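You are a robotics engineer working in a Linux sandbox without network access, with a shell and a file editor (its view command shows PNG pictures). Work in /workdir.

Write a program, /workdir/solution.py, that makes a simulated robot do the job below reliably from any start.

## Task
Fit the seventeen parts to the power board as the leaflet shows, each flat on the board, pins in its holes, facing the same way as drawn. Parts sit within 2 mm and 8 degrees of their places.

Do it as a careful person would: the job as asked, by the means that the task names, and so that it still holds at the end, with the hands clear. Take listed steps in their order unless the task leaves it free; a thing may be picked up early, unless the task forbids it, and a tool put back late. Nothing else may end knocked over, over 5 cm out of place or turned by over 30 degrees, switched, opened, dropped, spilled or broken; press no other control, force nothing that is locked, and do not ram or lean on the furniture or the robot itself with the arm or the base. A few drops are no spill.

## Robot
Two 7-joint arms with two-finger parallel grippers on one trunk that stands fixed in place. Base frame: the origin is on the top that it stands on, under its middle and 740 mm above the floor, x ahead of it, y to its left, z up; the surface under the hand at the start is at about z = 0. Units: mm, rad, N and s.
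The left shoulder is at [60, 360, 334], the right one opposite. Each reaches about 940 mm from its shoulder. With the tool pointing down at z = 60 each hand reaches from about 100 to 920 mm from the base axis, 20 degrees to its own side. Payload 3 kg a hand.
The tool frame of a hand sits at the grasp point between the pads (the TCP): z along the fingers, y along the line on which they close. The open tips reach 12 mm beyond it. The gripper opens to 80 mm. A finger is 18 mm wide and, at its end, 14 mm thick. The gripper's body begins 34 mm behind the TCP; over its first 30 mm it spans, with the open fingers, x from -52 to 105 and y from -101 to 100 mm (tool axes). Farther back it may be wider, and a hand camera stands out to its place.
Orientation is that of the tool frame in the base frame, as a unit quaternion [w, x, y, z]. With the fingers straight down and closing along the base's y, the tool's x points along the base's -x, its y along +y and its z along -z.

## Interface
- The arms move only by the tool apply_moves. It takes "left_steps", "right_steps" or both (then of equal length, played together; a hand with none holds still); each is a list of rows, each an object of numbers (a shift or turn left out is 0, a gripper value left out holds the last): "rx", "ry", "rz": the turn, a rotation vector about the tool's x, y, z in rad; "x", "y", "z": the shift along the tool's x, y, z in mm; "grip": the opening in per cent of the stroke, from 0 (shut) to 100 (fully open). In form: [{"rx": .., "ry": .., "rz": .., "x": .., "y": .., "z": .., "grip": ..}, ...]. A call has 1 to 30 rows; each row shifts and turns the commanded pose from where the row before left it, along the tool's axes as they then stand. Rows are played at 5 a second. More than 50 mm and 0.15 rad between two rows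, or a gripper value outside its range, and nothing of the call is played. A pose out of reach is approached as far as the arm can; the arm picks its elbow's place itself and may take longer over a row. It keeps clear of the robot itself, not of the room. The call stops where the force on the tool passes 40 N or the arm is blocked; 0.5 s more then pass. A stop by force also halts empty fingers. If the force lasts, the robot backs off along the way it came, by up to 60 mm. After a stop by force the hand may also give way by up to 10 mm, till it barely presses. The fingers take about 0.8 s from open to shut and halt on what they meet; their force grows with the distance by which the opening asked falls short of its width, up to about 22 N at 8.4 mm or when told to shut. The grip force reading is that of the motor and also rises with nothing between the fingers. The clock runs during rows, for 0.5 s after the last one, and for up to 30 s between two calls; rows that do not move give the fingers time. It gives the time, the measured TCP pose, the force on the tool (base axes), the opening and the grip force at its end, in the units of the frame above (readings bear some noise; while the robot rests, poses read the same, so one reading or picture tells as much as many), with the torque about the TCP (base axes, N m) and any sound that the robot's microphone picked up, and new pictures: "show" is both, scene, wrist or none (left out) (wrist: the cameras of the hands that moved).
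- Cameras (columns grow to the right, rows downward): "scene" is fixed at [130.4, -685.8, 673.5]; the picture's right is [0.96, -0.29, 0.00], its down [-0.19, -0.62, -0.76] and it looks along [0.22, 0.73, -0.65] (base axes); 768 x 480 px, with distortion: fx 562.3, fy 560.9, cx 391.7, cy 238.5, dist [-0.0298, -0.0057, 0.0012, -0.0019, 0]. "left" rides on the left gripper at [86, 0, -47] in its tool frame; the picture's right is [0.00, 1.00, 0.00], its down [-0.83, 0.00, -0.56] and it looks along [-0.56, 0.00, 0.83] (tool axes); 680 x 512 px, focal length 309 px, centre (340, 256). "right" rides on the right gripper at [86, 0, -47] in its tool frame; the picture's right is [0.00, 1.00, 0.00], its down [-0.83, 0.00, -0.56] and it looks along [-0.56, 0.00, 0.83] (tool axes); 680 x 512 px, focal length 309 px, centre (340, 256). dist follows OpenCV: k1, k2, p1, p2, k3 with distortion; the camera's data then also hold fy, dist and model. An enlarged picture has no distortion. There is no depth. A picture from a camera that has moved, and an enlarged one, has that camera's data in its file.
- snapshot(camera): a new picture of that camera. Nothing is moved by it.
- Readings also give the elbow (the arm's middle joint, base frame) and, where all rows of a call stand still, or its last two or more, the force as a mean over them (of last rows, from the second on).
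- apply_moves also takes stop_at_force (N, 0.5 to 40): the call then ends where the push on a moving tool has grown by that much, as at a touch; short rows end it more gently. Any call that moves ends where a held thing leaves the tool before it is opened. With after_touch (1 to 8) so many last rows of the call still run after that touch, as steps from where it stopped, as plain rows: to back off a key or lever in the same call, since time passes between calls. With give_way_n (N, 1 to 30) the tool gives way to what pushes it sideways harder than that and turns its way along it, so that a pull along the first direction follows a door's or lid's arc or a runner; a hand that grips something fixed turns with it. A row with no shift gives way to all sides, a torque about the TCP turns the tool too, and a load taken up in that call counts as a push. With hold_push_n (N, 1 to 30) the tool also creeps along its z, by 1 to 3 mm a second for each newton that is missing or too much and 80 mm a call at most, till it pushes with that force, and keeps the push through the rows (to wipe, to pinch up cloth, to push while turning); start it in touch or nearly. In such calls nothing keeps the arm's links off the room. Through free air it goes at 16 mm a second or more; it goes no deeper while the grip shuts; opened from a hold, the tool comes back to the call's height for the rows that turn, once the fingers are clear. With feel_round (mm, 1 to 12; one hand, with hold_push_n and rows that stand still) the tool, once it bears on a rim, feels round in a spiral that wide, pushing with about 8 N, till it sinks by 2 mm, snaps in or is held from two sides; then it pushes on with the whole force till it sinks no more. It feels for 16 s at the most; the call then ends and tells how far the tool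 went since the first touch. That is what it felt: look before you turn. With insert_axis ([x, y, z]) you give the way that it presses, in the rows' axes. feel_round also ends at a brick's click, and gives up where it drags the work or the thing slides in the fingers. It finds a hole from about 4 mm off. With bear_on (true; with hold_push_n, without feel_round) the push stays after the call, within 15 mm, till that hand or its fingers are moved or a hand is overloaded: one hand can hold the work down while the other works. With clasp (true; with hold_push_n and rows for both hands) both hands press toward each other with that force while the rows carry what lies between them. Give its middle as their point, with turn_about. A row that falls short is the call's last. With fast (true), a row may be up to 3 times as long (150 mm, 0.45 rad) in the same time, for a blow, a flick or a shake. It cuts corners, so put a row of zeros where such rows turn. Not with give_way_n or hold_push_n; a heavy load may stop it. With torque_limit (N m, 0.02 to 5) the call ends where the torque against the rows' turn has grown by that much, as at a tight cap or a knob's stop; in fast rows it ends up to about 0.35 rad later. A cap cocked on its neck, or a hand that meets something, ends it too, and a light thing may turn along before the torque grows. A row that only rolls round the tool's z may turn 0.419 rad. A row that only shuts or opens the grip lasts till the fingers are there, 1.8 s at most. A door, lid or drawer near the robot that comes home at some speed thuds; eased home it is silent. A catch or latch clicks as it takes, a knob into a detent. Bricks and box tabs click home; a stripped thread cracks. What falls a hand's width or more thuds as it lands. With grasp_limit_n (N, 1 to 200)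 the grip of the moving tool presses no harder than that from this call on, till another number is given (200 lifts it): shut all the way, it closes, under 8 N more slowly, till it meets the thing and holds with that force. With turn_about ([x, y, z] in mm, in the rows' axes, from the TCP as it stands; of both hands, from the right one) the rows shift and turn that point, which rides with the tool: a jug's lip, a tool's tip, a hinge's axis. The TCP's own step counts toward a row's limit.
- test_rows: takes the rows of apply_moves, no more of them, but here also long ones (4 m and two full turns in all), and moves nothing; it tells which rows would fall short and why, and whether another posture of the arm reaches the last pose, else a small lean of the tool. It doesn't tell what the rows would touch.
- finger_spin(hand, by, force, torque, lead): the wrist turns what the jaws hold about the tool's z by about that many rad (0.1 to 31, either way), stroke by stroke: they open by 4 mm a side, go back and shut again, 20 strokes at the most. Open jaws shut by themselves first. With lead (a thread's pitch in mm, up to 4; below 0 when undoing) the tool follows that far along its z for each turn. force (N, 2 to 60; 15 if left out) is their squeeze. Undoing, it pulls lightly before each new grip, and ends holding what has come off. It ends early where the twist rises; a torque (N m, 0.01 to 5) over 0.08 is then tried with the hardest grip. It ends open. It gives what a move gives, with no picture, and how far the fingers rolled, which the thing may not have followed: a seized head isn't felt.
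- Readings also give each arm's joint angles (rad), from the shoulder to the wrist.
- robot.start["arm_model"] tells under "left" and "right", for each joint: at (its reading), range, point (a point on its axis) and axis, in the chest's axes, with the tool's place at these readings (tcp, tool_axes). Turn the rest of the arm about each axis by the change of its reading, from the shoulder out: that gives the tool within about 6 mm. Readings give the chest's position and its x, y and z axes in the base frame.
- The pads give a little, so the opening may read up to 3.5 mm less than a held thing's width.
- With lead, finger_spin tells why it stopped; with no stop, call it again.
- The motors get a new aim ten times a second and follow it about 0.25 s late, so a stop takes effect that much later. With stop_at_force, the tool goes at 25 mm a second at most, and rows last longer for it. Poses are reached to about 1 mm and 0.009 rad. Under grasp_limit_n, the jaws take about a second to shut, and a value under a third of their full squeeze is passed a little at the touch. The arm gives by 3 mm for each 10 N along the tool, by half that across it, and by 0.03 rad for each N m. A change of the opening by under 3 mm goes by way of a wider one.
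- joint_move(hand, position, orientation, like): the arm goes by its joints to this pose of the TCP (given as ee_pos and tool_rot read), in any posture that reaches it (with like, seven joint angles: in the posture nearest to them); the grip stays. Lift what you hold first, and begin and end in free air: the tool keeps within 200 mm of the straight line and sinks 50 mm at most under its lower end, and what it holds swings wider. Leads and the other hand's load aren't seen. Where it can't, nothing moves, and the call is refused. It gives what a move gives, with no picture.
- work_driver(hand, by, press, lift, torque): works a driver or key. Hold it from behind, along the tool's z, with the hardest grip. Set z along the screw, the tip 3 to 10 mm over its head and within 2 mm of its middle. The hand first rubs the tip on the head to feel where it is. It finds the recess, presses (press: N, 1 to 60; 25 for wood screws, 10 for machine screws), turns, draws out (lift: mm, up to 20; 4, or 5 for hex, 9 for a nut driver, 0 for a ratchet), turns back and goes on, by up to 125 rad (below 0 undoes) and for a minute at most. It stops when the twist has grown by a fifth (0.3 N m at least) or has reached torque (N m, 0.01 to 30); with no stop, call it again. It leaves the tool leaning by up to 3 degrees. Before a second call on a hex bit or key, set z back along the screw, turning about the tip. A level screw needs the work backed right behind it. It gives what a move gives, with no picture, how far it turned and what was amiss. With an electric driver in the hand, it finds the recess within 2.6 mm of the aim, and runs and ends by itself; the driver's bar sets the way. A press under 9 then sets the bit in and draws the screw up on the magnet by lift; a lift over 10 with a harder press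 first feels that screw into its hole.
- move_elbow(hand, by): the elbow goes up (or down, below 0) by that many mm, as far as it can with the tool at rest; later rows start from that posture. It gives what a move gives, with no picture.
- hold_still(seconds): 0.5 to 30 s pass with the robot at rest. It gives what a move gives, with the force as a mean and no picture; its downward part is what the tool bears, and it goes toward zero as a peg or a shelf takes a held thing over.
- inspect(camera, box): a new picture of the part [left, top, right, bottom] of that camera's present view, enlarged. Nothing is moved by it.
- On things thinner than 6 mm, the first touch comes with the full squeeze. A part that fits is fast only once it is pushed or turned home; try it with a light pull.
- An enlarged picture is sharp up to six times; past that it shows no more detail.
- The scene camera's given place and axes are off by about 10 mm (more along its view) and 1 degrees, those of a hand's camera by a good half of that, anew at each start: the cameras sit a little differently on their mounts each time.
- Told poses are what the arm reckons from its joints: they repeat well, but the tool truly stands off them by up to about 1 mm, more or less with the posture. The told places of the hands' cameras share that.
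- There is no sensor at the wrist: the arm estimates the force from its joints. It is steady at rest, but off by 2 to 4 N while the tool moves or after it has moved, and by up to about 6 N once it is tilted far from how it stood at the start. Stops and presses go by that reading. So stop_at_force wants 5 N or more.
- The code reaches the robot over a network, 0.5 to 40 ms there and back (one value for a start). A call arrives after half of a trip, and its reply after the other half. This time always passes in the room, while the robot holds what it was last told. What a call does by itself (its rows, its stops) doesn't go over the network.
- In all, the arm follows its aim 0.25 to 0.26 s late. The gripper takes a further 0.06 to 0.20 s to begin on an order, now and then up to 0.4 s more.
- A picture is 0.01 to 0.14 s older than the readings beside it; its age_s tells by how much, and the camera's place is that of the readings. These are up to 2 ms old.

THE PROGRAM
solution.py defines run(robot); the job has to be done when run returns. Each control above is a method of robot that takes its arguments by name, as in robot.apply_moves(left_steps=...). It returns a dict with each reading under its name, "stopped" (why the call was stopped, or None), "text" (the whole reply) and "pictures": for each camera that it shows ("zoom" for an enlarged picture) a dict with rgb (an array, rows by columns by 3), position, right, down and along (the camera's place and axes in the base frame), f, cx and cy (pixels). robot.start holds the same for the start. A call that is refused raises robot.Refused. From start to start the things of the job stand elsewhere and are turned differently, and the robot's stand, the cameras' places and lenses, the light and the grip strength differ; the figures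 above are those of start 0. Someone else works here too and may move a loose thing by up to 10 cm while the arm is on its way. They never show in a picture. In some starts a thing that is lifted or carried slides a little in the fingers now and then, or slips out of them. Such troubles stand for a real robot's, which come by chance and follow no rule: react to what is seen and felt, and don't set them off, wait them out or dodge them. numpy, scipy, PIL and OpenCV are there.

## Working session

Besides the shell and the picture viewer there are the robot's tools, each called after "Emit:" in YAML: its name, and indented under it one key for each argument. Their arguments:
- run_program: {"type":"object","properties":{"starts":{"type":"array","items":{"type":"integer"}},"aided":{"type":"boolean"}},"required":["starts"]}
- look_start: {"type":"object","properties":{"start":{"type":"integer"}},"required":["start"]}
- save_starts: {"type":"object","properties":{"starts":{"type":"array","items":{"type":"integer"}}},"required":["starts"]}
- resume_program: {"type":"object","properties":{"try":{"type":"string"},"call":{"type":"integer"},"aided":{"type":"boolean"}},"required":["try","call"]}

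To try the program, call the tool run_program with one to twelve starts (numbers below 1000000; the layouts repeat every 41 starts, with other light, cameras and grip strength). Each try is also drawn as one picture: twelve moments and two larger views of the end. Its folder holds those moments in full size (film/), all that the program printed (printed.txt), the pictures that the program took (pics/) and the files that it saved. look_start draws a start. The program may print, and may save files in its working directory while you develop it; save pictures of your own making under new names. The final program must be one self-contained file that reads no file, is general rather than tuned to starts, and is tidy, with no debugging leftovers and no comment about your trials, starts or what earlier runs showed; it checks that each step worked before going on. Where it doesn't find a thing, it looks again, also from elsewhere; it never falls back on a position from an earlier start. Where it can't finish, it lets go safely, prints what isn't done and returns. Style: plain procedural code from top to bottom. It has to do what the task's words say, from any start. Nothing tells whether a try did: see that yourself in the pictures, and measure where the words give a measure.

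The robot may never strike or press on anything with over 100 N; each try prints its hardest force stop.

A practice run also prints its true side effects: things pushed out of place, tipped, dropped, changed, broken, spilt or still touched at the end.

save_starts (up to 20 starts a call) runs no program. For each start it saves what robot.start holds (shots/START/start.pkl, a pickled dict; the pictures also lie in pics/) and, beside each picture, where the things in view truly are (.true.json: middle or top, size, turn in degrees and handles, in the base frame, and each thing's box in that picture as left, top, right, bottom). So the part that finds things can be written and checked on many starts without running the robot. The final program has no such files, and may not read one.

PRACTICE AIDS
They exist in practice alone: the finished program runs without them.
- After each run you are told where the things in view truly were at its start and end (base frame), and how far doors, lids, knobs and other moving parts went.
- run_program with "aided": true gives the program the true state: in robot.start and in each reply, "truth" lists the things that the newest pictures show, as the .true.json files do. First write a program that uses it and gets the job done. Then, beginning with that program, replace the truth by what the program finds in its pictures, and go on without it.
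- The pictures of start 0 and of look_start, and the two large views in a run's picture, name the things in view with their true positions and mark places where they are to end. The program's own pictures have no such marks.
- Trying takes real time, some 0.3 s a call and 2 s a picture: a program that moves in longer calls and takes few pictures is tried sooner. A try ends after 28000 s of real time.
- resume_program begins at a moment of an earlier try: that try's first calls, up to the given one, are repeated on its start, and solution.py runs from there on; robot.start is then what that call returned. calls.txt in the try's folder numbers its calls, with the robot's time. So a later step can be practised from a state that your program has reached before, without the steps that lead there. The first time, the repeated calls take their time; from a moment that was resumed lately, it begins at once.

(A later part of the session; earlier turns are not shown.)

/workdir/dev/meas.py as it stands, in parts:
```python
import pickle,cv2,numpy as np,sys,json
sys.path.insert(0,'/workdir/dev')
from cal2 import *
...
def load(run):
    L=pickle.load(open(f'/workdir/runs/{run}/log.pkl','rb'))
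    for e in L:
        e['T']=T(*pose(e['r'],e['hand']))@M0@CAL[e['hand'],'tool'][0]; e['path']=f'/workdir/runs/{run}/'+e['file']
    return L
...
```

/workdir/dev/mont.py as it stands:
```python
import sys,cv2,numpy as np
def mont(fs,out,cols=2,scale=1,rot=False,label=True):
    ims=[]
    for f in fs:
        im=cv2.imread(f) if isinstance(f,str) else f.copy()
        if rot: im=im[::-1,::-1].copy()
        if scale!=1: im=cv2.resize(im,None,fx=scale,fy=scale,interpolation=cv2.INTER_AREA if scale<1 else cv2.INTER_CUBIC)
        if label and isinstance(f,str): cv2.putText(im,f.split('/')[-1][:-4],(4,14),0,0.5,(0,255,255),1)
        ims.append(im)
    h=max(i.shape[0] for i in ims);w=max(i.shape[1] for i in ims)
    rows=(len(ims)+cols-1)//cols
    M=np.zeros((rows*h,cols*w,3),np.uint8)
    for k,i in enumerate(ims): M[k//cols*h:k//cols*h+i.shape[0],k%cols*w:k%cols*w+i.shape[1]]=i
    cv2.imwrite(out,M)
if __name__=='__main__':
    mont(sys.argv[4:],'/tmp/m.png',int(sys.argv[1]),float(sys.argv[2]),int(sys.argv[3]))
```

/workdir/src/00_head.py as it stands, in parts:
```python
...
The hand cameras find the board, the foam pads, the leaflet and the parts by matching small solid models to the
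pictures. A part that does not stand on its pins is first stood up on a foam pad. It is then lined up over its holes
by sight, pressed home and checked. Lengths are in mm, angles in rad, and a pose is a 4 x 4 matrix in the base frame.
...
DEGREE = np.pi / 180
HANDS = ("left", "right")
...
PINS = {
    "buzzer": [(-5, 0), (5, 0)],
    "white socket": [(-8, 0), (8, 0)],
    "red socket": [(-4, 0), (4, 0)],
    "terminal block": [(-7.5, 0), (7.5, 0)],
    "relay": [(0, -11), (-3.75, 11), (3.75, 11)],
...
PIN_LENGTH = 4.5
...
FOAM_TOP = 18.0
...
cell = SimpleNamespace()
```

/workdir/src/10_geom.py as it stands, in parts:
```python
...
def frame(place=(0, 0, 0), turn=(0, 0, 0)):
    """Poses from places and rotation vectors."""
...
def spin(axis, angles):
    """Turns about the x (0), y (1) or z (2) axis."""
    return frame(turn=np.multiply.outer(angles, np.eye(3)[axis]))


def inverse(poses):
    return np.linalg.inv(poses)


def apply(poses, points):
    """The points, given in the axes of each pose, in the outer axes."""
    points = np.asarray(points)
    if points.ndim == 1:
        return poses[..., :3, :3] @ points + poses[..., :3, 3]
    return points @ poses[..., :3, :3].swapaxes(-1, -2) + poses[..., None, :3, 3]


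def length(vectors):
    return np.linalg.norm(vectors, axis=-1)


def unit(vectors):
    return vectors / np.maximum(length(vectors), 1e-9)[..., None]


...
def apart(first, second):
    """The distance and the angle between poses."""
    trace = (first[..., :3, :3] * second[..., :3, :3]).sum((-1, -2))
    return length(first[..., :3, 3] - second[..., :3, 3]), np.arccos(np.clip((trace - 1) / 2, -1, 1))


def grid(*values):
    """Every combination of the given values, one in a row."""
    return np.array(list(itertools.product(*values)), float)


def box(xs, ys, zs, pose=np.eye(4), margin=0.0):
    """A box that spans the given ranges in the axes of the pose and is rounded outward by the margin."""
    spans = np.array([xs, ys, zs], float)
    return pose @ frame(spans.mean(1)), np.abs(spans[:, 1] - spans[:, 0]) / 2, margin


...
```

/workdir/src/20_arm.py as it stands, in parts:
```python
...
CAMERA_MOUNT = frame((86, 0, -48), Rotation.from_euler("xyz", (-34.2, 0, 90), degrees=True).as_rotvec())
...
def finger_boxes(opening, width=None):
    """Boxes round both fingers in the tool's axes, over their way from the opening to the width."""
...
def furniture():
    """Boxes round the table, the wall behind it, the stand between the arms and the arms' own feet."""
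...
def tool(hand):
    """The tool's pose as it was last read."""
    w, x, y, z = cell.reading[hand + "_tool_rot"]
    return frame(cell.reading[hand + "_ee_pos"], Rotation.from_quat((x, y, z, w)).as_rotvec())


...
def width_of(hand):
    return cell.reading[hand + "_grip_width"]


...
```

View /tmp/m.png

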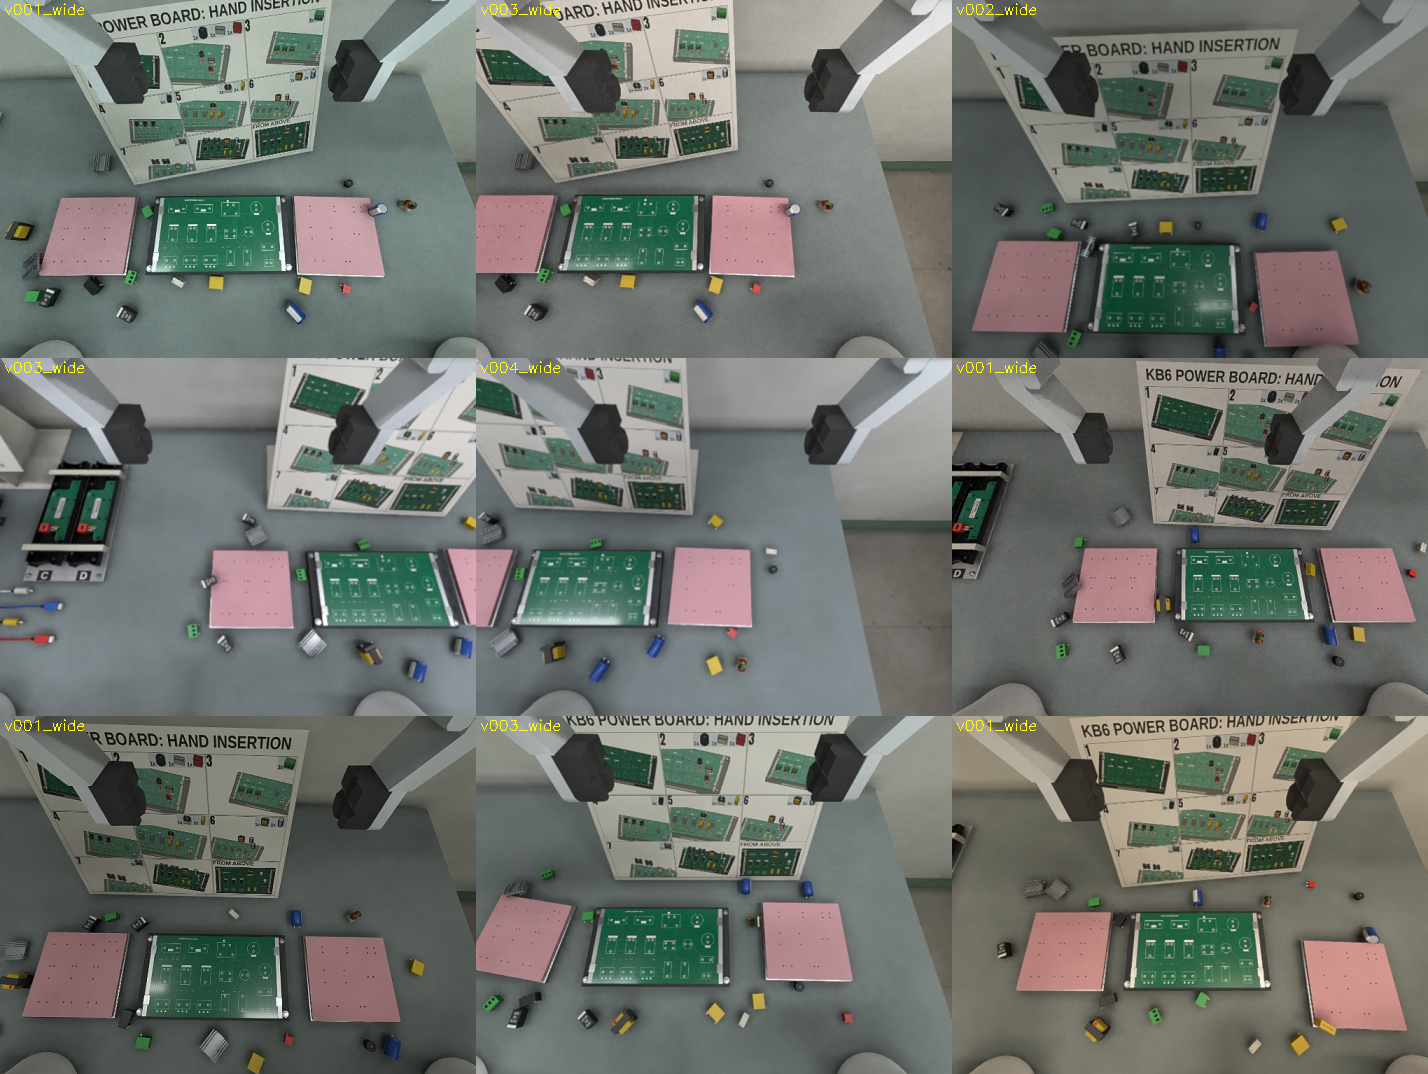

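```bash
cd /workdir; cat > src/30_models.py <<'E'
# ---------------------------------------------------------------- what the things look like

def block(paint, xs, ys, zs):
    """A box-shaped solid; a single number stands for a width about the middle."""
    return paint, grid(*[(-span / 2, span / 2) if np.isscalar(span) else span for span in (xs, ys, zs)])


def drum(paint, rings, centre=(0, 0), angles=np.arange(0, 360, 15)):
    """An upright round solid through rings given as radius and height."""
    return paint, np.array([(centre[0] + radius * np.cos(angle), centre[1] + radius * np.sin(angle), height)
                            for radius, height in rings for angle in np.radians(angles)])


def ring_piece(paint, first, last, thickness):
    """The piece of the choke's upright ring between two angles from its top."""
    section = drum(paint, [(thickness, 0)], (8.0, 0), np.arange(0, 360, 45))[1]
    ends = frame((0, 0, 14.0)) @ spin(1, np.radians([first - 90, last - 90]))
    return paint, apply(ends, section).reshape(-1, 3)


def socket(paint, width):
    shell = np.vstack([block(paint, width, 8, (0, 13))[1], block(paint, width - 2, 10, (0, 13))[1]])
    return [block(paint, width, 10, (0, 13)), block("any", width - 2, 8, (11, 13.05))]


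SOLIDS = {
    "buzzer": [drum("black", [(8.5, 0), (8.5, 12)]), drum("any", [(1.6, 10), (1.6, 12.05)])],
    "white socket": socket("white", 22),
    "red socket": socket("red", 14),
    "terminal block": [block("green", 23, 13, (0, 17.5))]
    + [block("black", (x - 2.3, x + 2.3), (-6.55, -4), (3, 9)) for x in (-7.5, 0, 7.5)]
    + [drum("metal", [(2.6, 15), (2.6, 17.55)], (x, 0), np.arange(0, 360, 30)) for x in (-7.5, 0, 7.5)],
    "relay": [block("black", 16, 29, (0, 17)), block("white", 15, (10, 14), (15, 17.05)),
              block("print", 12, (-12, 8), (15, 17.05))],
    "choke": [block("white", 23, 16, (0, 2.5))]
    + [ring_piece("enamel", first, first + 50, 3.7) for first in (-25, 155)]
    + [ring_piece("copper", side + first, side + first + 44, 5.0) for side in (0, 180) for first in (24, 68, 112)],
    "film capacitor": [block("yellow", 12, 26, (0, 21))],
    "transformer": [block("black", 30, 22, (0, 4)), block("black", 35, 12, (4, 31.5)),
                    block("yellow", 22, 26, (8, 27)), drum("red", [(2.3, 25), (2.3, 27.05)], (-6, 10))],
    "can capacitor": [drum("blue", [(11, 0), (11, 31.5)]), drum("metal", [(8.5, 30), (8.5, 32)]),
                      drum("white", [(11.06, 4), (11.06, 31.6), (7, 4), (7, 32.1)], angles=np.arange(-116, -63, 13))],
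    "heat sink": [block("metal", 34, 2.5, (0, 38)), block("black", 10, (-5.5, 0), (10, 19))]
    + [block("metal", (side * x - 0.6, side * x + 0.6), 14, (0, 38)) for x in (9.4, 13.15, 16.9) for side in (1, -1)],
    "board": [block("black", 284, 160, (-24, -12)), block("board", 236, 144, (-12, 0))],
    "pad": [block("metal", 159, 166, (0, 10)), block("foam", 153, 160, (5, FOAM_TOP))],
    "leaflet": [("paper", apply(spin(1, 27 * DEGREE), block("paper", (0, 1), 420, (0, 297))[1]))],
}
SOFT_PAINTS = ("copper", "enamel", "print")
ROUND_KINDS = ("buzzer", "can capacitor")
POLAR_KINDS = ("terminal block", "relay", "transformer", "can capacitor", "heat sink")
SIZES = {kind: np.ptp(np.vstack([corners for _, corners in SOLIDS[kind]]), axis=0) for kind in SOLIDS}
MIDDLES = {kind: np.array([0, 0, SIZES[kind][2] / 2 * (kind in PINS)]) for kind in SOLIDS}

# Boxes that the hands keep out of, in each thing's own axes.
BOUNDS = {kind: [(frame(MIDDLES[kind]), SIZES[kind] / 2, 0.0)] for kind in PINS}
BOUNDS["board"] = [box((-142, 142), (-80, 80), (-24, -12)), box((-126, 126), (-72, 72), (-12, 0))] + [
    box((x - 3, x + 3), (y - 3, y + 3), (-12, -5), margin=2.5) for x, y in grid((-133, 133), (-66, 66))] + [
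    box((side * 108, side * 126), (-72, 72), (0, 2)) for side in (1, -1)]
BOUNDS["pad"] = [box((-79.5, 79.5), (-83, 83), (0, 10)), box((-76.5, 76.5), (-80, 80), (0, FOAM_TOP))]
BOUNDS["leaflet"] = [box((0, 3), (-210, 210), (0, 297), spin(1, 27 * DEGREE)), box((30, 190), (-210, 210), (0, 40))]

# For each paint: the hue and how far it strays (degrees), then the ranges of saturation and of brightness.
PAINTS = {
    "any": (0, 180, 0.0, 1.0, 0.0, 99.0), "print": (0, 180, 0.0, 0.3, 0.0, 99.0),
    "table": (170, 180, 0.0, 0.18, 0.6, 1.25), "foam": (350, 12, 0.2, 0.42, 0.6, 2.3),
    "board": (155, 12, 0.35, 1.0, 0.5, 1.6), "paper": (0, 180, 0.0, 0.2, 1.2, 3.0),
    "black": (0, 180, 0.0, 0.4, 0.0, 0.52), "white": (40, 180, 0.0, 0.25, 1.25, 9.0),
    "metal": (0, 180, 0.0, 0.3, 0.1, 9.0), "red": (3, 10, 0.55, 1.0, 0.5, 9.0),
    "green": (130, 10, 0.42, 1.0, 0.4, 9.0), "yellow": (47, 10, 0.55, 1.0, 0.5, 9.0),
    "blue": (222, 14, 0.45, 1.0, 0.3, 9.0), "copper": (20, 14, 0.5, 1.0, 0.3, 9.0),
    "enamel": (140, 25, 0.35, 1.0, 0.2, 9.0),
}
PAINT_NAMES = list(PAINTS)
TABLE_COLOUR = np.array([0.9, 1.0, 1.0])
GROUND_BRIGHTNESS = {"table": 1.0, "foam": 1.6, "board": 0.95}


def sphere_points(count):
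    """Directions spread evenly over the sphere."""
    height, angle = (np.arange(count) + 0.5) * 2 / count - 1, np.arange(count) * np.pi * (3 - 5 ** 0.5)
    return np.c_[np.sqrt(1 - height ** 2) * np.cos(angle), np.sqrt(1 - height ** 2) * np.sin(angle), height]


DIRECTIONS = sphere_points(400)


def build_model(kind):
    """Points spread over the faces and along the edges of a thing's solids, and the planes that bound them."""
    pins = [drum("any", [(0.55, 1), (0.55, -3.3), (0.1, -PIN_LENGTH)], pin, np.arange(0, 360, 45))
            for pin in PINS.get(kind, [])]
    spacing = 0.6 if kind in PINS else 4.0
    planes, faces, edges = [], [], []
    for paint, corners in SOLIDS[kind] + pins:
        hull = ConvexHull(corners)
        planes.append(np.unique(hull.equations.round(5), axis=0))
        triangles, normals = corners[hull.simplices], hull.equations[:, :3]
        sides = triangles[:, 1:] - triangles[:, :1]
        areas = np.cumsum(length(np.cross(sides[:, 0], sides[:, 1])) / 2)
        chosen = np.searchsorted(areas, np.arange(spacing ** 2, areas[-1], 3 * spacing ** 2))
        shares = np.outer(np.arange(len(chosen)), (0.7548777, 0.5698403)) % 1
        shares = np.where(shares.sum(1, keepdims=True) > 1, 1 - shares, shares)
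        points = triangles[chosen, 0] + np.einsum("ni,nij->nj", shares, sides[chosen])
        faces.append(np.c_[points, normals[chosen], np.full(len(chosen), PAINT_NAMES.index(paint))])
        for (one, corner), two in np.ndenumerate(hull.neighbors):
            bend = normals[one] @ normals[two]
            if one < two and bend < 0.9999 and paint not in SOFT_PAINTS:
                start, end = np.delete(triangles[one], corner, 0)
                count = round(length(end - start) / spacing)
                edges += [np.r_[start + (end - start) * (index + 0.5) / count, unit(end - start), normals[one],
                                normals[two], bend < 0.6] for index in range(count)]
    body = np.vstack([corners for _, corners in SOLIDS[kind]])
    edges = np.array(edges)
    body = np.vstack([body[ConvexHull(body).vertices], edges[edges[:, 2] >= 0][::len(edges) // 70 + 1, :3]])
    return SimpleNamespace(planes=np.vstack(planes), starts=np.cumsum([0] + [len(own) for own in planes[:-1]]),
                           faces=np.vstack(faces), edges=edges, body=body, spacing=spacing, sketches={})


def in_sight(model, points, eye):
    """Which of the points no solid of the model hides from the eye."""
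    rates = unit(eye - points) @ model.planes[:, :3].T + 1e-9
    reach = -(points @ model.planes[:, :3].T + model.planes[:, 3] + 0.02) / rates
    enter = np.maximum.reduceat(np.where(rates < 0, reach, 0), model.starts, 1)
    leave = np.minimum.reduceat(np.where(rates > 0, reach, np.inf), model.starts, 1)
    return (np.maximum(enter, 0) >= leave).all(1)


def outline(model, eye):
    """The edge points that show from the eye, each with its direction."""
    toward = eye - model.edges[:, :3]
    one, two = (model.edges[:, 6:9] * toward).sum(1) > 0, (model.edges[:, 9:12] * toward).sum(1) > 0
    edges = model.edges[(one != two) | (one & (model.edges[:, 12] > 0)), :6]
    return edges[in_sight(model, edges[:, :3], eye)]


def sketch(model, eye, count):
    """So many points on the edges and on the faces that show from the eye, with their whole length and area."""
    edges = outline(model, eye)
    faces = model.faces[((eye - model.faces[:, :3]) * model.faces[:, 3:6]).sum(1) > 0]
    faces = faces[in_sight(model, faces[:, :3], eye)]
    lengths = np.cumsum(length(np.cross(edges[:, 3:6], unit(eye - edges[:, :3])))) * model.spacing
    areas = np.cumsum((faces[:, 3:6] * unit(eye - faces[:, :3])).sum(1)) * 3 * model.spacing ** 2
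    shares = (np.arange(count) + 0.5) / count
    edges, faces = edges[np.searchsorted(lengths, shares * lengths[-1])], faces[np.searchsorted(areas, shares * areas[-1])]
    return np.c_[edges, faces[:, :3], faces[:, 6], np.tile((lengths[-1], areas[-1]), (count, 1))].astype(np.float32).T


E
cat > src/40_vision.py <<'E'
# ---------------------------------------------------------------- pictures

def camera_of(picture):
    return picture.tool @ cell.mounts[picture.hand]


def pixels(picture, points):
    """Where the points show in the picture."""
    local = apply(inverse(camera_of(picture)), points)
    return local[..., :2] / np.maximum(local[..., 2:], 1.0) * picture.focal + picture.centre


def rays(picture, places):
    """The directions, in the base frame, in which the picture's pixels look; each is 1 deep."""
    flat = (np.asarray(places, float) - picture.centre) / picture.focal
    return np.concatenate([flat, np.ones_like(flat[..., :1])], -1) @ camera_of(picture)[:3, :3].T


def on_level(picture, places, height):
    """The points at that height that the pixels show."""
    eye, directions = camera_of(picture)[:3, 3], rays(picture, places)
    return eye + directions * (height - eye[2]) / np.minimum(directions[..., 2:], -1e-3)


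def take_picture(hand, point=None, span=0.0):
    """A picture from the hand's camera: its whole view, or enlarged so that it is span high round the point."""
    picture = SimpleNamespace(hand=hand, tool=tool(hand), opening=width_of(hand), focal=309.0, centre=(340, 256))
    if point is None:
        shot = cell.robot.snapshot(camera=hand)["pictures"][hand]
    else:
        depth = apply(inverse(camera_of(picture)), point)[2]
        half = np.array([340, 256]) * np.clip(picture.focal * span / depth / 512, 1 / 6, 0.99)
        middle = np.clip(pixels(picture, point), half, (680, 512) - half)
        shot = cell.robot.inspect(camera=hand, box=np.r_[middle - half, middle + half].tolist())["pictures"]["zoom"]
    picture.rgb, picture.focal, picture.centre = shot["rgb"], shot["f"], np.array([shot["cx"], shot["cy"]]) - 0.5
    return picture


def backdrop(view, things):
    """For each pixel, the paint and the distance of the nearest known thing: table, fixture, part or robot."""
    rows, columns = view.rgb.shape[:2]
    places = np.stack(np.meshgrid(np.arange(columns), np.arange(rows)), -1)
    eye, directions = camera_of(view)[:3, 3], unit(rays(view, places)).astype(np.float32)
    distance = eye[2] / np.maximum(-directions[..., 2], 1e-3)
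    paints = np.full((rows, columns), PAINT_NAMES.index("table"))
    solids = [(paint, thing.pose, corners) for thing in things for paint, corners in SOLIDS[thing.kind]
              if thing.kind not in PINS]
    boxes = [(thing.pose @ pose, half, 0.7) for thing in things if thing.kind in PINS
             for pose, half, _ in BOUNDS[thing.kind]]
    boxes += [(view.tool @ pose, half, margin + 0.5) for pose, half, margin in finger_boxes(view.opening)]
    boxes += [(pose, half, 0.85 * margin) for pose, half, margin in furniture()[2:] if margin < 100]
    solids += [("any", pose, grid(*zip(-half - margin, half + margin))) for pose, half, margin in boxes]
    for paint, pose, corners in solids:
        corners = apply(pose, corners)
        spots = pixels(view, corners)
        (left, top), (right, bottom) = np.clip([spots.min(0), spots.max(0) + 2], 0, (columns, rows)).astype(int)
        if left < right and top < bottom:
            window = np.s_[top:bottom, left:right]
            planes = np.unique(ConvexHull(corners - eye).equations.round(4), axis=0).astype(np.float32)
            rates = np.moveaxis(directions[window] @ planes[:, :3].T, 2, 0) + 1e-9
            reach = -planes[:, 3, None, None] / rates
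            enter = np.where(rates < 0, reach, 0).max(0)
            hit = (enter > 0) & (enter < np.where(rates > 0, reach, np.inf).min(0)) & (enter < distance[window])
            distance[window][hit], paints[window][hit] = enter[hit], PAINT_NAMES.index(paint)
    return paints, distance


def paint_matches(colours):
    """How well each pixel agrees with each paint, from 0 to 1."""
    hue, saturation, brightness = cv2.split(cv2.cvtColor(colours, cv2.COLOR_RGB2HSV))
    level = np.log(brightness + 0.02)
    matches = []
    for own_hue, stray, pale, deep, dark, light in PAINTS.values():
        inside = np.minimum(level - float(np.log(dark + 1e-3)), float(np.log(light)) - level) / 0.25
        inside = np.minimum(inside, np.minimum(saturation - pale, deep - saturation) / 0.12)
        inside = np.minimum(inside, (stray - np.abs(np.abs(np.abs(hue - own_hue) - 180) - 180)) / 10)
        matches.append(np.clip(inside + 1, 0, 1))
    return np.array(matches, np.float32)


def slopes(colours, blur):
    """The colours' slopes along the columns and the rows, in units of the picture's grain."""
    smooth = np.log(cv2.GaussianBlur(colours, (0, 0), blur) + 0.3)
    across, down = cv2.Scharr(smooth, -1, 1, 0, scale=1 / 32), cv2.Scharr(smooth, -1, 0, 1, scale=1 / 32)
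    grain = 1.5 * np.median(np.sqrt((across ** 2 + down ** 2).sum(2))[::3, ::3]) + 0.004
    return across / grain, down / grain


def edge_field(colours):
    """The thin edges of a picture: their strength times the cosine and the sine of twice their angle."""
    across, down = slopes(colours, 0.7)
    field = np.dstack([(down ** 2 - across ** 2).sum(2), -2 * (across * down).sum(2)])
    strength, angle = np.sqrt(length(field)), np.arctan2(-field[..., 1], -field[..., 0]) / 2
    thin = cv2.Canny(*[np.int16(100 * strength * wave(angle)) for wave in (np.cos, np.sin)], 80, 160, L2gradient=True)
    return (unit(field) * ((thin > 0) * strength ** 2 / (strength ** 2 + 2.0))[..., None]).astype(np.float32)


def prepare(picture, things, point=None, reach=50.0, grain=0.4):
    """A piece of the picture round the point, with its edges and with what speaks for and against each paint."""
    view = SimpleNamespace(**vars(picture))
    if point is not None:
        scale = picture.focal / apply(inverse(camera_of(picture)), point)[2]
        limits = np.array(picture.rgb.shape[1::-1])
        low = np.clip(pixels(picture, point) - reach * scale, 0, limits - 24).astype(int)
        high = np.clip(pixels(picture, point) + reach * scale, low + 24, limits).astype(int)
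        zoom = min(1 / (scale * grain), 1.0)
        view.rgb = cv2.resize(picture.rgb[low[1]:high[1], low[0]:high[0]].astype(np.float32), None, fx=zoom, fy=zoom,
                              interpolation=cv2.INTER_AREA)
        view.focal, view.centre = picture.focal * zoom, (picture.centre - low + 0.5) * zoom - 0.5
    view.paints, view.distance = backdrop(view, things)
    colours = (view.rgb / cell.tints[picture.hand]).astype(np.float32)
    expected = np.array([GROUND_BRIGHTNESS.get(name, 0) for name in PAINTS])[view.paints]
    if (expected > 0).mean() > 0.05:
        colours /= np.float32(np.quantile(colours.max(2)[expected > 0] / expected[expected > 0], 0.55) + 1e-3)
    matches = paint_matches(cv2.GaussianBlur(colours, (0, 0), 0.7))
    view.evidence = matches * (2 - np.take_along_axis(matches, view.paints[None], 0)) - 1
    view.evidence[0] = 0
    borders = cv2.morphologyEx(view.paints.astype(np.uint8), cv2.MORPH_GRADIENT, np.ones((5, 5)))
    busy = (borders > 0) | ~np.isin(view.paints, [PAINT_NAMES.index(name) for name in ("table", "foam")])
    field = edge_field(colours) * np.where(busy, 0.5, 1).astype(np.float32)[..., None]
    blurred = [cv2.GaussianBlur(field, (0, 0), blur) * blur * 2.6 for blur in (4.0, 2.0, 1.0)]
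    view.fields = [field / np.maximum(length(field), 1)[..., None] for field in blurred]
    view.colours, view.picture = colours, picture
    return view


# ---------------------------------------------------------------- matching models to pictures

def agreement(kind, poses, views, level):
    """How well the views agree with a thing in each pose, and the most that they could; level 0 is rough, 3 exact."""
    model, middle = cell.models[kind], MIDDLES[kind]
    scores, ideal = np.zeros(len(poses)), np.zeros(len(poses))
    for view in views:
        local = inverse(camera_of(view)) @ poses
        eyes = -np.einsum("nij,ni->nj", local[:, :3, :3], local[:, :3, 3])
        if level == 3:
            drawn = np.array([sketch(model, eye, 500) for eye in eyes])
        else:
            used, which = np.unique(((eyes - middle) @ DIRECTIONS.T).argmax(1), return_inverse=True)
            for index in set(used) - set(model.sketches):
                model.sketches[index] = sketch(model, middle + 400 * model.spacing * DIRECTIONS[index], 120)
            drawn = np.array([model.sketches[index][:, ::3 - level] for index in used])[which]
        turn, shift = local[:, :3, :3].astype(np.float32), local[:, :3, 3:].astype(np.float32)
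        edges, along, faces = turn @ drawn[:, :3] + shift, turn @ drawn[:, 3:6], turn @ drawn[:, 6:9] + shift
        (edge_spots, edge_seen), (face_spots, face_seen) = spots_of(view, edges), spots_of(view, faces)
        right, down = (along[:, :2] * edges[:, 2:] - edges[:, :2] * along[:, 2:]).swapaxes(0, 1)
        field = view.fields[min(level, 2)].reshape(-1, 2).take(edge_spots, 0)
        lined = (field[..., 0] * (right ** 2 - down ** 2) + field[..., 1] * 2 * right * down) / (right ** 2 + down ** 2 + 1e-9)
        painted = view.evidence.take(drawn[:, 9].astype(np.int32) * view.paints.size + face_spots)
        edge_weight, face_weight = drawn[:, 10, 0], drawn[:, 11, 0] * 0.15 / model.spacing
        scores += edge_weight * ((lined - 0.25) * edge_seen).mean(1) + face_weight * (painted * face_seen).mean(1)
        ideal += 0.75 * edge_weight * edge_seen.mean(1) + face_weight * face_seen.mean(1)
    return scores / len(views), ideal / len(views) + 1e-6


def spots_of(view, points):
    """The pixel numbers of points given in the camera's axes, and whether they are in the view and not hidden."""
    rows, columns = view.paints.shape
    scale = np.float32(view.focal) / np.maximum(points[:, 2], 1)
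    column = (points[:, 0] * scale + np.float32(view.centre[0] + 0.5)).astype(np.int32)
    row = (points[:, 1] * scale + np.float32(view.centre[1] + 0.5)).astype(np.int32)
    inside = (column > 0) & (column < columns) & (row > 0) & (row < rows)
    spots = (row * columns + column) * inside
    return spots, inside & ((points ** 2).sum(1) < (view.distance.take(spots) + 5) ** 2)


def map_ground():
    """Notes the height of the table and the fixtures at each mm: for bodies, and for pins, which sink into foam."""
    cell.ground = np.zeros((2, 2400, 1000), np.uint8)
    tops = [(apply(thing.pose @ pose, half * [(1, 1, 1), (1, -1, 1), (-1, -1, 1), (-1, 1, 1)]), thing.kind)
            for thing in cell.fixtures if thing.kind != "leaflet" for pose, half, _ in BOUNDS[thing.kind]]
    for corners, kind in sorted(tops, key=lambda top: top[0][:, 2].mean()):
        height = round(corners[:, 2].mean())
        for layer, own in zip(cell.ground, (height, min(height, 10) if kind == "pad" else height)):
            cv2.fillConvexPoly(layer, np.int32(np.round(corners[:, :2] + (200, 1200))), own)


def ground_at(points, layer=0):
    columns, rows = np.moveaxis(np.clip(points[..., :2] + (200.5, 1200.5), 0, (999, 2399)).astype(int), -1, 0)
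    return cell.ground[layer][rows, columns]


def lowered(kind, poses):
    """The poses moved up or down until the part touches what is under it."""
    if kind not in PINS:
        return poses
    body, pins = apply(poses, cell.models[kind].body), apply(poses, [(*pin, -PIN_LENGTH) for pin in PINS[kind]])
    poses = poses.copy()
    poses[:, 2, 3] += np.maximum((ground_at(body) - body[..., 2]).max(1), (ground_at(pins, 1) - pins[..., 2]).max(1))
    return poses


def nudged(kind, poses, changes):
    """The poses shifted and turned about the thing's middle, along the base's axes."""
    result = frame(turn=changes[..., 3:]) @ poses
    result[..., :3, 3] += apply(poses, MIDDLES[kind]) + changes[..., :3] - apply(result, MIDDLES[kind])
    return result


def mismatch(kind, poses, pose):
    """The distance of the middles and the angle between poses, where a half turn that changes nothing doesn't count."""
    first, second = poses @ frame(MIDDLES[kind]), pose @ frame(MIDDLES[kind])
    distance, angle = apart(first, second)
    if kind == "buzzer":
        angle = np.arccos(np.clip(first[..., :3, 2] @ second[:3, 2], -1, 1))
    elif kind not in POLAR_KINDS:
        angle = np.minimum(angle, apart(first, second @ spin(2, np.pi))[1])
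    return distance, angle


def best_few(kind, poses, scores, count, distance, angle):
    """The best poses that differ from each other by the distance or the angle."""
    poses, kept = poses[np.argsort(-scores)[:1500]], []
    while len(poses) and len(kept) < count:
        kept.append(poses[0])
        distances, angles = mismatch(kind, poses, poses[0])
        poses = poses[(distances > distance) | (angles > angle)]
    return np.array(kept)


def climb(kind, poses, views, level, spread, rounds, resting=True):
    """Improves each pose by trying ever smaller random changes."""
    for index in range(rounds):
        changes = cell.random.normal(size=(len(poses), 24, 6)) * spread * 0.8 ** index
        changes *= cell.random.random(changes.shape) < 0.6
        changes[:, 0] = 0
        tried = nudged(kind, poses[:, None], changes).reshape(-1, 4, 4)
        tried = lowered(kind, tried) if resting else tried
        scores = agreement(kind, tried, views, level)[0].reshape(len(poses), -1)
        poses = tried.reshape(len(poses), -1, 4, 4)[np.arange(len(poses)), scores.argmax(1)]
    return poses, scores.max(1)


def search(kind, seeds, views, spread):
    """The few poses near the seeds that agree best with the views."""
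    seeds = lowered(kind, seeds)
    poses = best_few(kind, seeds, agreement(kind, seeds, views, 0)[0], 24, 2.5 * spread[0], 0.45)
    poses = best_few(kind, *climb(kind, poses, views, 0, spread, 4), 10, spread[0], 0.25)
    poses = best_few(kind, *climb(kind, poses, views, 1, spread * 0.5, 5), 4, spread[0], 0.25)
    return best_few(kind, *climb(kind, poses, views, 2, spread * 0.25, 4, False), 3, spread[0], 0.25)


def polish(kind, pose, views, slack=(3, 3, 3, 0.2, 0.2, 0.2), reaches=(3, 2, 1.5, 1, 1)):
    """Draws the model's edges onto the nearest edges in the views; slack is how far the given pose may be off."""
    model, total, steps = cell.models[kind], np.zeros(6), np.arange(-7, 7.1, 0.5)
    outlines = [outline(model, apply(inverse(pose), camera_of(view)[:3, 3])) for view in views]
    for reach in reaches:
        normal = np.diag(1 / np.square(slack))
        pull = -normal @ total
        for view, edges in zip(views, outlines):
            if not hasattr(view, "slopes"):
                view.slopes = slopes(view.colours, 0.7)
            points = apply(pose, edges[:, :3])
            spots = pixels(view, points)
            across = unit(pixels(view, apply(pose, edges[:, :3] + 0.1 * edges[:, 3:])) - spots) @ [(0, 1), (-1, 0)]
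            line = (spots[:, None] + steps[:, None] * across[:, None]).astype(np.float32)
            right, down = (cv2.remap(slope, line, None, cv2.INTER_CUBIC) for slope in view.slopes)
            cosine, sine = across.T[:, :, None, None]
            strength = np.maximum(length(right * cosine + down * sine) - length(down * cosine - right * sine), 0)
            before, here, after = strength[:, :-2], strength[:, 1:-1], strength[:, 2:]
            worth = (here > before) * (here >= after) * here ** 2 / (here ** 2 + 6) * np.exp(-(steps[1:-1] / reach) ** 2 / 2)
            at = np.arange(len(points)), worth.argmax(1)
            offsets = steps[1:-1][at[1]] + 0.25 * (after - before)[at] / np.maximum((2 * here - before - after)[at], 1e-6)
            weights = worth[at] * spots_of(view, apply(inverse(camera_of(view)), points).T[None])[1][0] * 0.5
            moves = np.stack([((pixels(view, points + 0.1 * axis) - spots) * across).sum(1) * 10 for axis in np.eye(3)], 1)
            rates = np.c_[moves, np.cross(points - apply(pose, MIDDLES[kind]), moves)]
            normal += rates.T @ (rates * weights[:, None])
            pull += rates.T @ (np.clip(offsets, -8, 8) * weights)
        change = np.linalg.solve(normal, pull)
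        pose, total = nudged(kind, pose, change), total + change
    return pose


def quarter_turns(kind):
    """The ways to turn a part onto another of its sides."""
    turns = frame(turn=Rotation.create_group("O").as_rotvec())
    return np.concatenate([turns @ roll for roll in spin(2, np.radians((0, 30, 60) if kind in ROUND_KINDS else (0,)))])


def fit_part(kind, views, point, reach=10.0, guess=None):
    """The part of that kind near the point as the views show it, with its score and its lead over other poses."""
    middle, turns = frame(MIDDLES[kind]), quarter_turns(kind)
    spread = np.array([2.5, 2.5, 2.5, 0.2, 0.2, 0.2])
    rests = (spin(2, np.radians((0, 22, 45, 68)))[:, None] @ turns).reshape(-1, 4, 4) @ inverse(middle)
    steps = np.linspace(-reach, reach, int(reach / 2.5) + 1)
    seeds = (frame(point + grid(steps, steps, [0]))[:, None] @ rests).reshape(-1, 4, 4)
    poses = [polish(kind, pose, views) for pose in [*search(kind, seeds, views, spread), guess] if pose is not None]
    best = poses[agreement(kind, np.array(poses), views, 3)[0].argmax()]
    alike = np.abs(np.abs(turns[:, :3, :3]) @ SIZES[kind] - SIZES[kind]).max(1) < 5.5
    alike = np.abs(turns[:, 2, 2]) > 0.9 if kind in ROUND_KINDS else alike
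    flips, scores = climb(kind, best @ middle @ turns[alike] @ inverse(middle), views, 2, spread * 0.3, 3, False)
    poses = np.array(poses + [polish(kind, pose, views) for pose in best_few(kind, flips, scores, 4, 3, 0.4)])
    scores, ideal = agreement(kind, poses, views, 3)
    scores -= 3 * np.maximum(np.abs(lowered(kind, poses) - poses)[:, 2, 3] - 2, 0)
    index = scores.argmax()
    rivals = scores[mismatch(kind, poses, poses[index])[1] > 0.5]
    return SimpleNamespace(kind=kind, pose=poses[index], score=scores[index], quality=scores[index] / ideal[index],
                           lead=scores[index] - rivals.max(initial=0), doubt=0.5)


E
cat > dev/lib.py <<'E'
import glob,sys,os,pickle,time,json
os.environ.setdefault('OMP_NUM_THREADS','1');os.environ.setdefault('OPENBLAS_NUM_THREADS','1')
for _f in sorted(glob.glob('/workdir/src/*.py')): exec(compile(open(_f).read(),_f,'exec'))
cv2.setNumThreads(1)
sys.path.insert(0,'/workdir/dev')
from mont import mont
np.set_printoptions(suppress=True,precision=2,linewidth=170)
def init():
    cell.wall=610;cell.fixtures=[];cell.parts=[];cell.unknown=[];cell.load={h:None for h in HANDS}
    cell.mounts={h:CAMERA_MOUNT for h in HANDS};cell.tints={h:np.ones(3)*100 for h in HANDS}
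    if not hasattr(cell,'models'): cell.models={k:build_model(k) for k in SOLIDS}
    cell.random=np.random.default_rng(0);map_ground()
def loadpics(run):
    out=[]
    for e in pickle.load(open(f'/workdir/runs/{run}/log.pkl','rb')):
        if e['hand'] not in HANDS: continue
        if 'r' in e: cell.reading=e['r'];e['tool']=tool(e['hand']);e['width']=width_of(e['hand'])
        c=e['cam']
        out.append(SimpleNamespace(hand=e['hand'],tool=e['tool'],opening=e['width'],focal=c['f'],centre=np.array([c['cx'],c['cy']])-.5,rgb=cv2.imread(f'/workdir/runs/{run}/'+e['file'])[:,:,::-1].copy(),tag=e['tag'],file=e['file'],e=e))
    return out
def overlay(pic,things,point=None,reach=32,size=340,color=(255,0,255),bright=1.0):
    im=np.clip(pic.rgb[:,:,::-1]*bright,0,255).astype(np.uint8).copy();z=1;lo=np.zeros(2)
    if point is not None:
        s=pic.focal/apply(inverse(camera_of(pic)),point)[2];z=size/(2*reach*s);lo=pixels(pic,point)-reach*s
        im=cv2.warpAffine(im,np.array([[z,0,-lo[0]*z],[0,z,-lo[1]*z]]),(size,size),flags=cv2.INTER_CUBIC)
    for t in things:
        e=outline(cell.models[t.kind],apply(inverse(t.pose),camera_of(pic)[:3,3]))
        uv=np.round((pixels(pic,apply(t.pose,e[:,:3]))-lo)*z).astype(int)
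        ok=(uv>=0).all(1)&(uv[:,0]<im.shape[1])&(uv[:,1]<im.shape[0]);im[uv[ok,1],uv[ok,0]]=color
    return im[::-1,::-1].copy()
def desc(t):
    c=apply(t.pose,[0,0,(SIZES[t.kind][2]-4.5)/2*(t.kind in PINS)])
    return f"{t.kind[:8]:8s} {np.round(c,1)} yaw {np.degrees(np.arctan2(t.pose[1,0],t.pose[0,0])):.1f} tilt {np.degrees(np.arccos(np.clip(t.pose[2,2],-1,1))):.1f}"+(f" s {t.score:.0f} q {t.quality:.2f} lead {t.lead:.0f}" if hasattr(t,'lead') else '')
def label(im,s):
    cv2.putText(im,s,(3,12),0,0.4,(0,255,255),1);return im
E
cat > dev/t1.py <<'E'
exec(open('/workdir/dev/lib.py').read())
t=time.time();init();print(time.time()-t)
CAL=pickle.load(open('dev/cal_start0.pkl','rb'))
for h in HANDS: cell.mounts[h]=CAMERA_MOUNT@CAL[h,'tool'][0]
P=loadpics('005_start0')
for h in HANDS:
    p=[p for p in P if p.hand==h and p.tag in('tr','ch')][0];cell.tints[h]=np.median(p.rgb.reshape(-1,3),0)/TABLE_COLOUR
cell.fixtures=[SimpleNamespace(kind='board',pose=CAL['left','tool'][1],doubt=0)]
W=loadpics('008_start0');V=[prepare(p,[]) for p in W[:3]]
for k,c in (('pad',(310,310,0)),('pad',(310,-170,0)),('leaflet',(440,90,0))):
    g=grid(range(-60,61,20),range(-60,61,20),[0],[0],[0],np.radians([-20,-10,0,10,20]))
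    t=time.time();ps=search(k,frame(g[:,:3]+c,g[:,3:]),V,np.array([10,10,0,0,0,.08]));p=polish(k,ps[0],V,(9,9,.01,1e-5,1e-5,.1))
    f=SimpleNamespace(kind=k,pose=p,doubt=0);cell.fixtures.append(f);print(desc(f),time.time()-t,agreement(k,p[None],V,3))
map_ground()
mont([overlay(p,cell.fixtures) for p in W[:3:2]],'/tmp/m2.png',2)
T=dict(hs1=('heat sink',253,431,16),tr=('transformer',321,476,18),rl1=('relay',221,307,10),rl2=('relay',201,382,11),tb2=('terminal block',201,418,7),tb3=('terminal block',233,236,7),ws=('white socket',225,147,10),can1=('can capacitor',171,-71,11),can2=('can capacitor',353,-247,32),ch=('choke',368,-327,15),bz=('buzzer',419,-212,8),fc=('film capacitor',217,-90,6),rs=('red socket',213,-165,5))
ims=[];OUT={}
for tag,(k,*c) in T.items():
    c=np.array(c,float);t=time.time();ps=[p for p in P if p.tag==tag];V=[prepare(p,cell.fixtures,c) for p in ps];t1=time.time()
    f=fit_part(k,V,c);print(tag,desc(f),round(t1-t,2),round(time.time()-t1,2));OUT[tag]=f
    ims+=[label(overlay(p,[f],c,size=280,reach=SIZES[k].max()*.6+8),tag) for p in (ps[0],ps[3])]
mont(ims[:25],'/tmp/m.png',5)
pickle.dump((OUT,cell.fixtures,cell.mounts,cell.tints),open('/tmp/fit0.pkl','wb'))
E
python3 dev/t1.py
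```

```text
0.2522604465484619
pad      [314.8 332.6  -0. ] yaw 0.2 tilt 0.0 0.09424257278442383 (array([554.19]), array([1424.63]))
pad      [ 311.  -164.2   -0. ] yaw -2.1 tilt 0.0 0.06608748435974121 (array([1072.31]), array([1859.6]))
leaflet  [466.   67.3  -0. ] yaw 8.9 tilt 0.0 0.07972431182861328 (array([-601.18]), array([4168.96]))
hs1 heat sin [253.3 431.3  16.5] yaw 27.5 tilt 66.5 s 286 q 0.36 lead 8 0.06 3.18
tr transfor [320.5 476.6  18.3] yaw -8.3 tilt 0.5 s 157 q 0.31 lead 18 0.05 2.35
rl1 relay    [219.2 308.7   6.5] yaw -37.2 tilt 7.7 s 97 q 0.34 lead 5 0.07 0.94
rl2 relay    [201.3 381.8  11.3] yaw -106.1 tilt 2.5 s 85 q 0.29 lead 32 0.05 0.37
tb2 terminal [201.1 417.9   6.8] yaw 86.6 tilt 85.8 s 142 q 0.64 lead 17 0.05 1.0
tb3 terminal [233.3 237.2   7.4] yaw -12.4 tilt 88.6 s 169 q 0.64 lead 51 0.06 0.47
ws white so [225.7 147.7  11.4] yaw 63.5 tilt 161.0 s 58 q 0.39 lead 18 0.06 0.58
can1 can capa [171.9 -70.1  10.8] yaw -47.5 tilt 88.2 s 240 q 0.74 lead 72 0.04 1.32
can2 can capa [ 353.4 -246.8   31.8] yaw -156.5 tilt 1.1 s 171 q 0.55 lead 31 0.06 0.55
ch choke    [ 367.2 -326.8   15.9] yaw 52.1 tilt 3.1 s 35 q 0.19 lead 35 0.05 1.38
bz buzzer   [ 419.1 -212.5    8.2] yaw 86.8 tilt 0.1 s 122 q 0.83 lead 17 0.06 0.62
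fc film cap [217.  -90.2   6. ] yaw -116.4 tilt 91.4 s 178 q 0.67 lead 9 0.06 0.6
rs red sock [ 210.3 -167.5    5.2] yaw 160.6 tilt 89.9 s 84 q 0.61 lead 9 0.05 0.52
```

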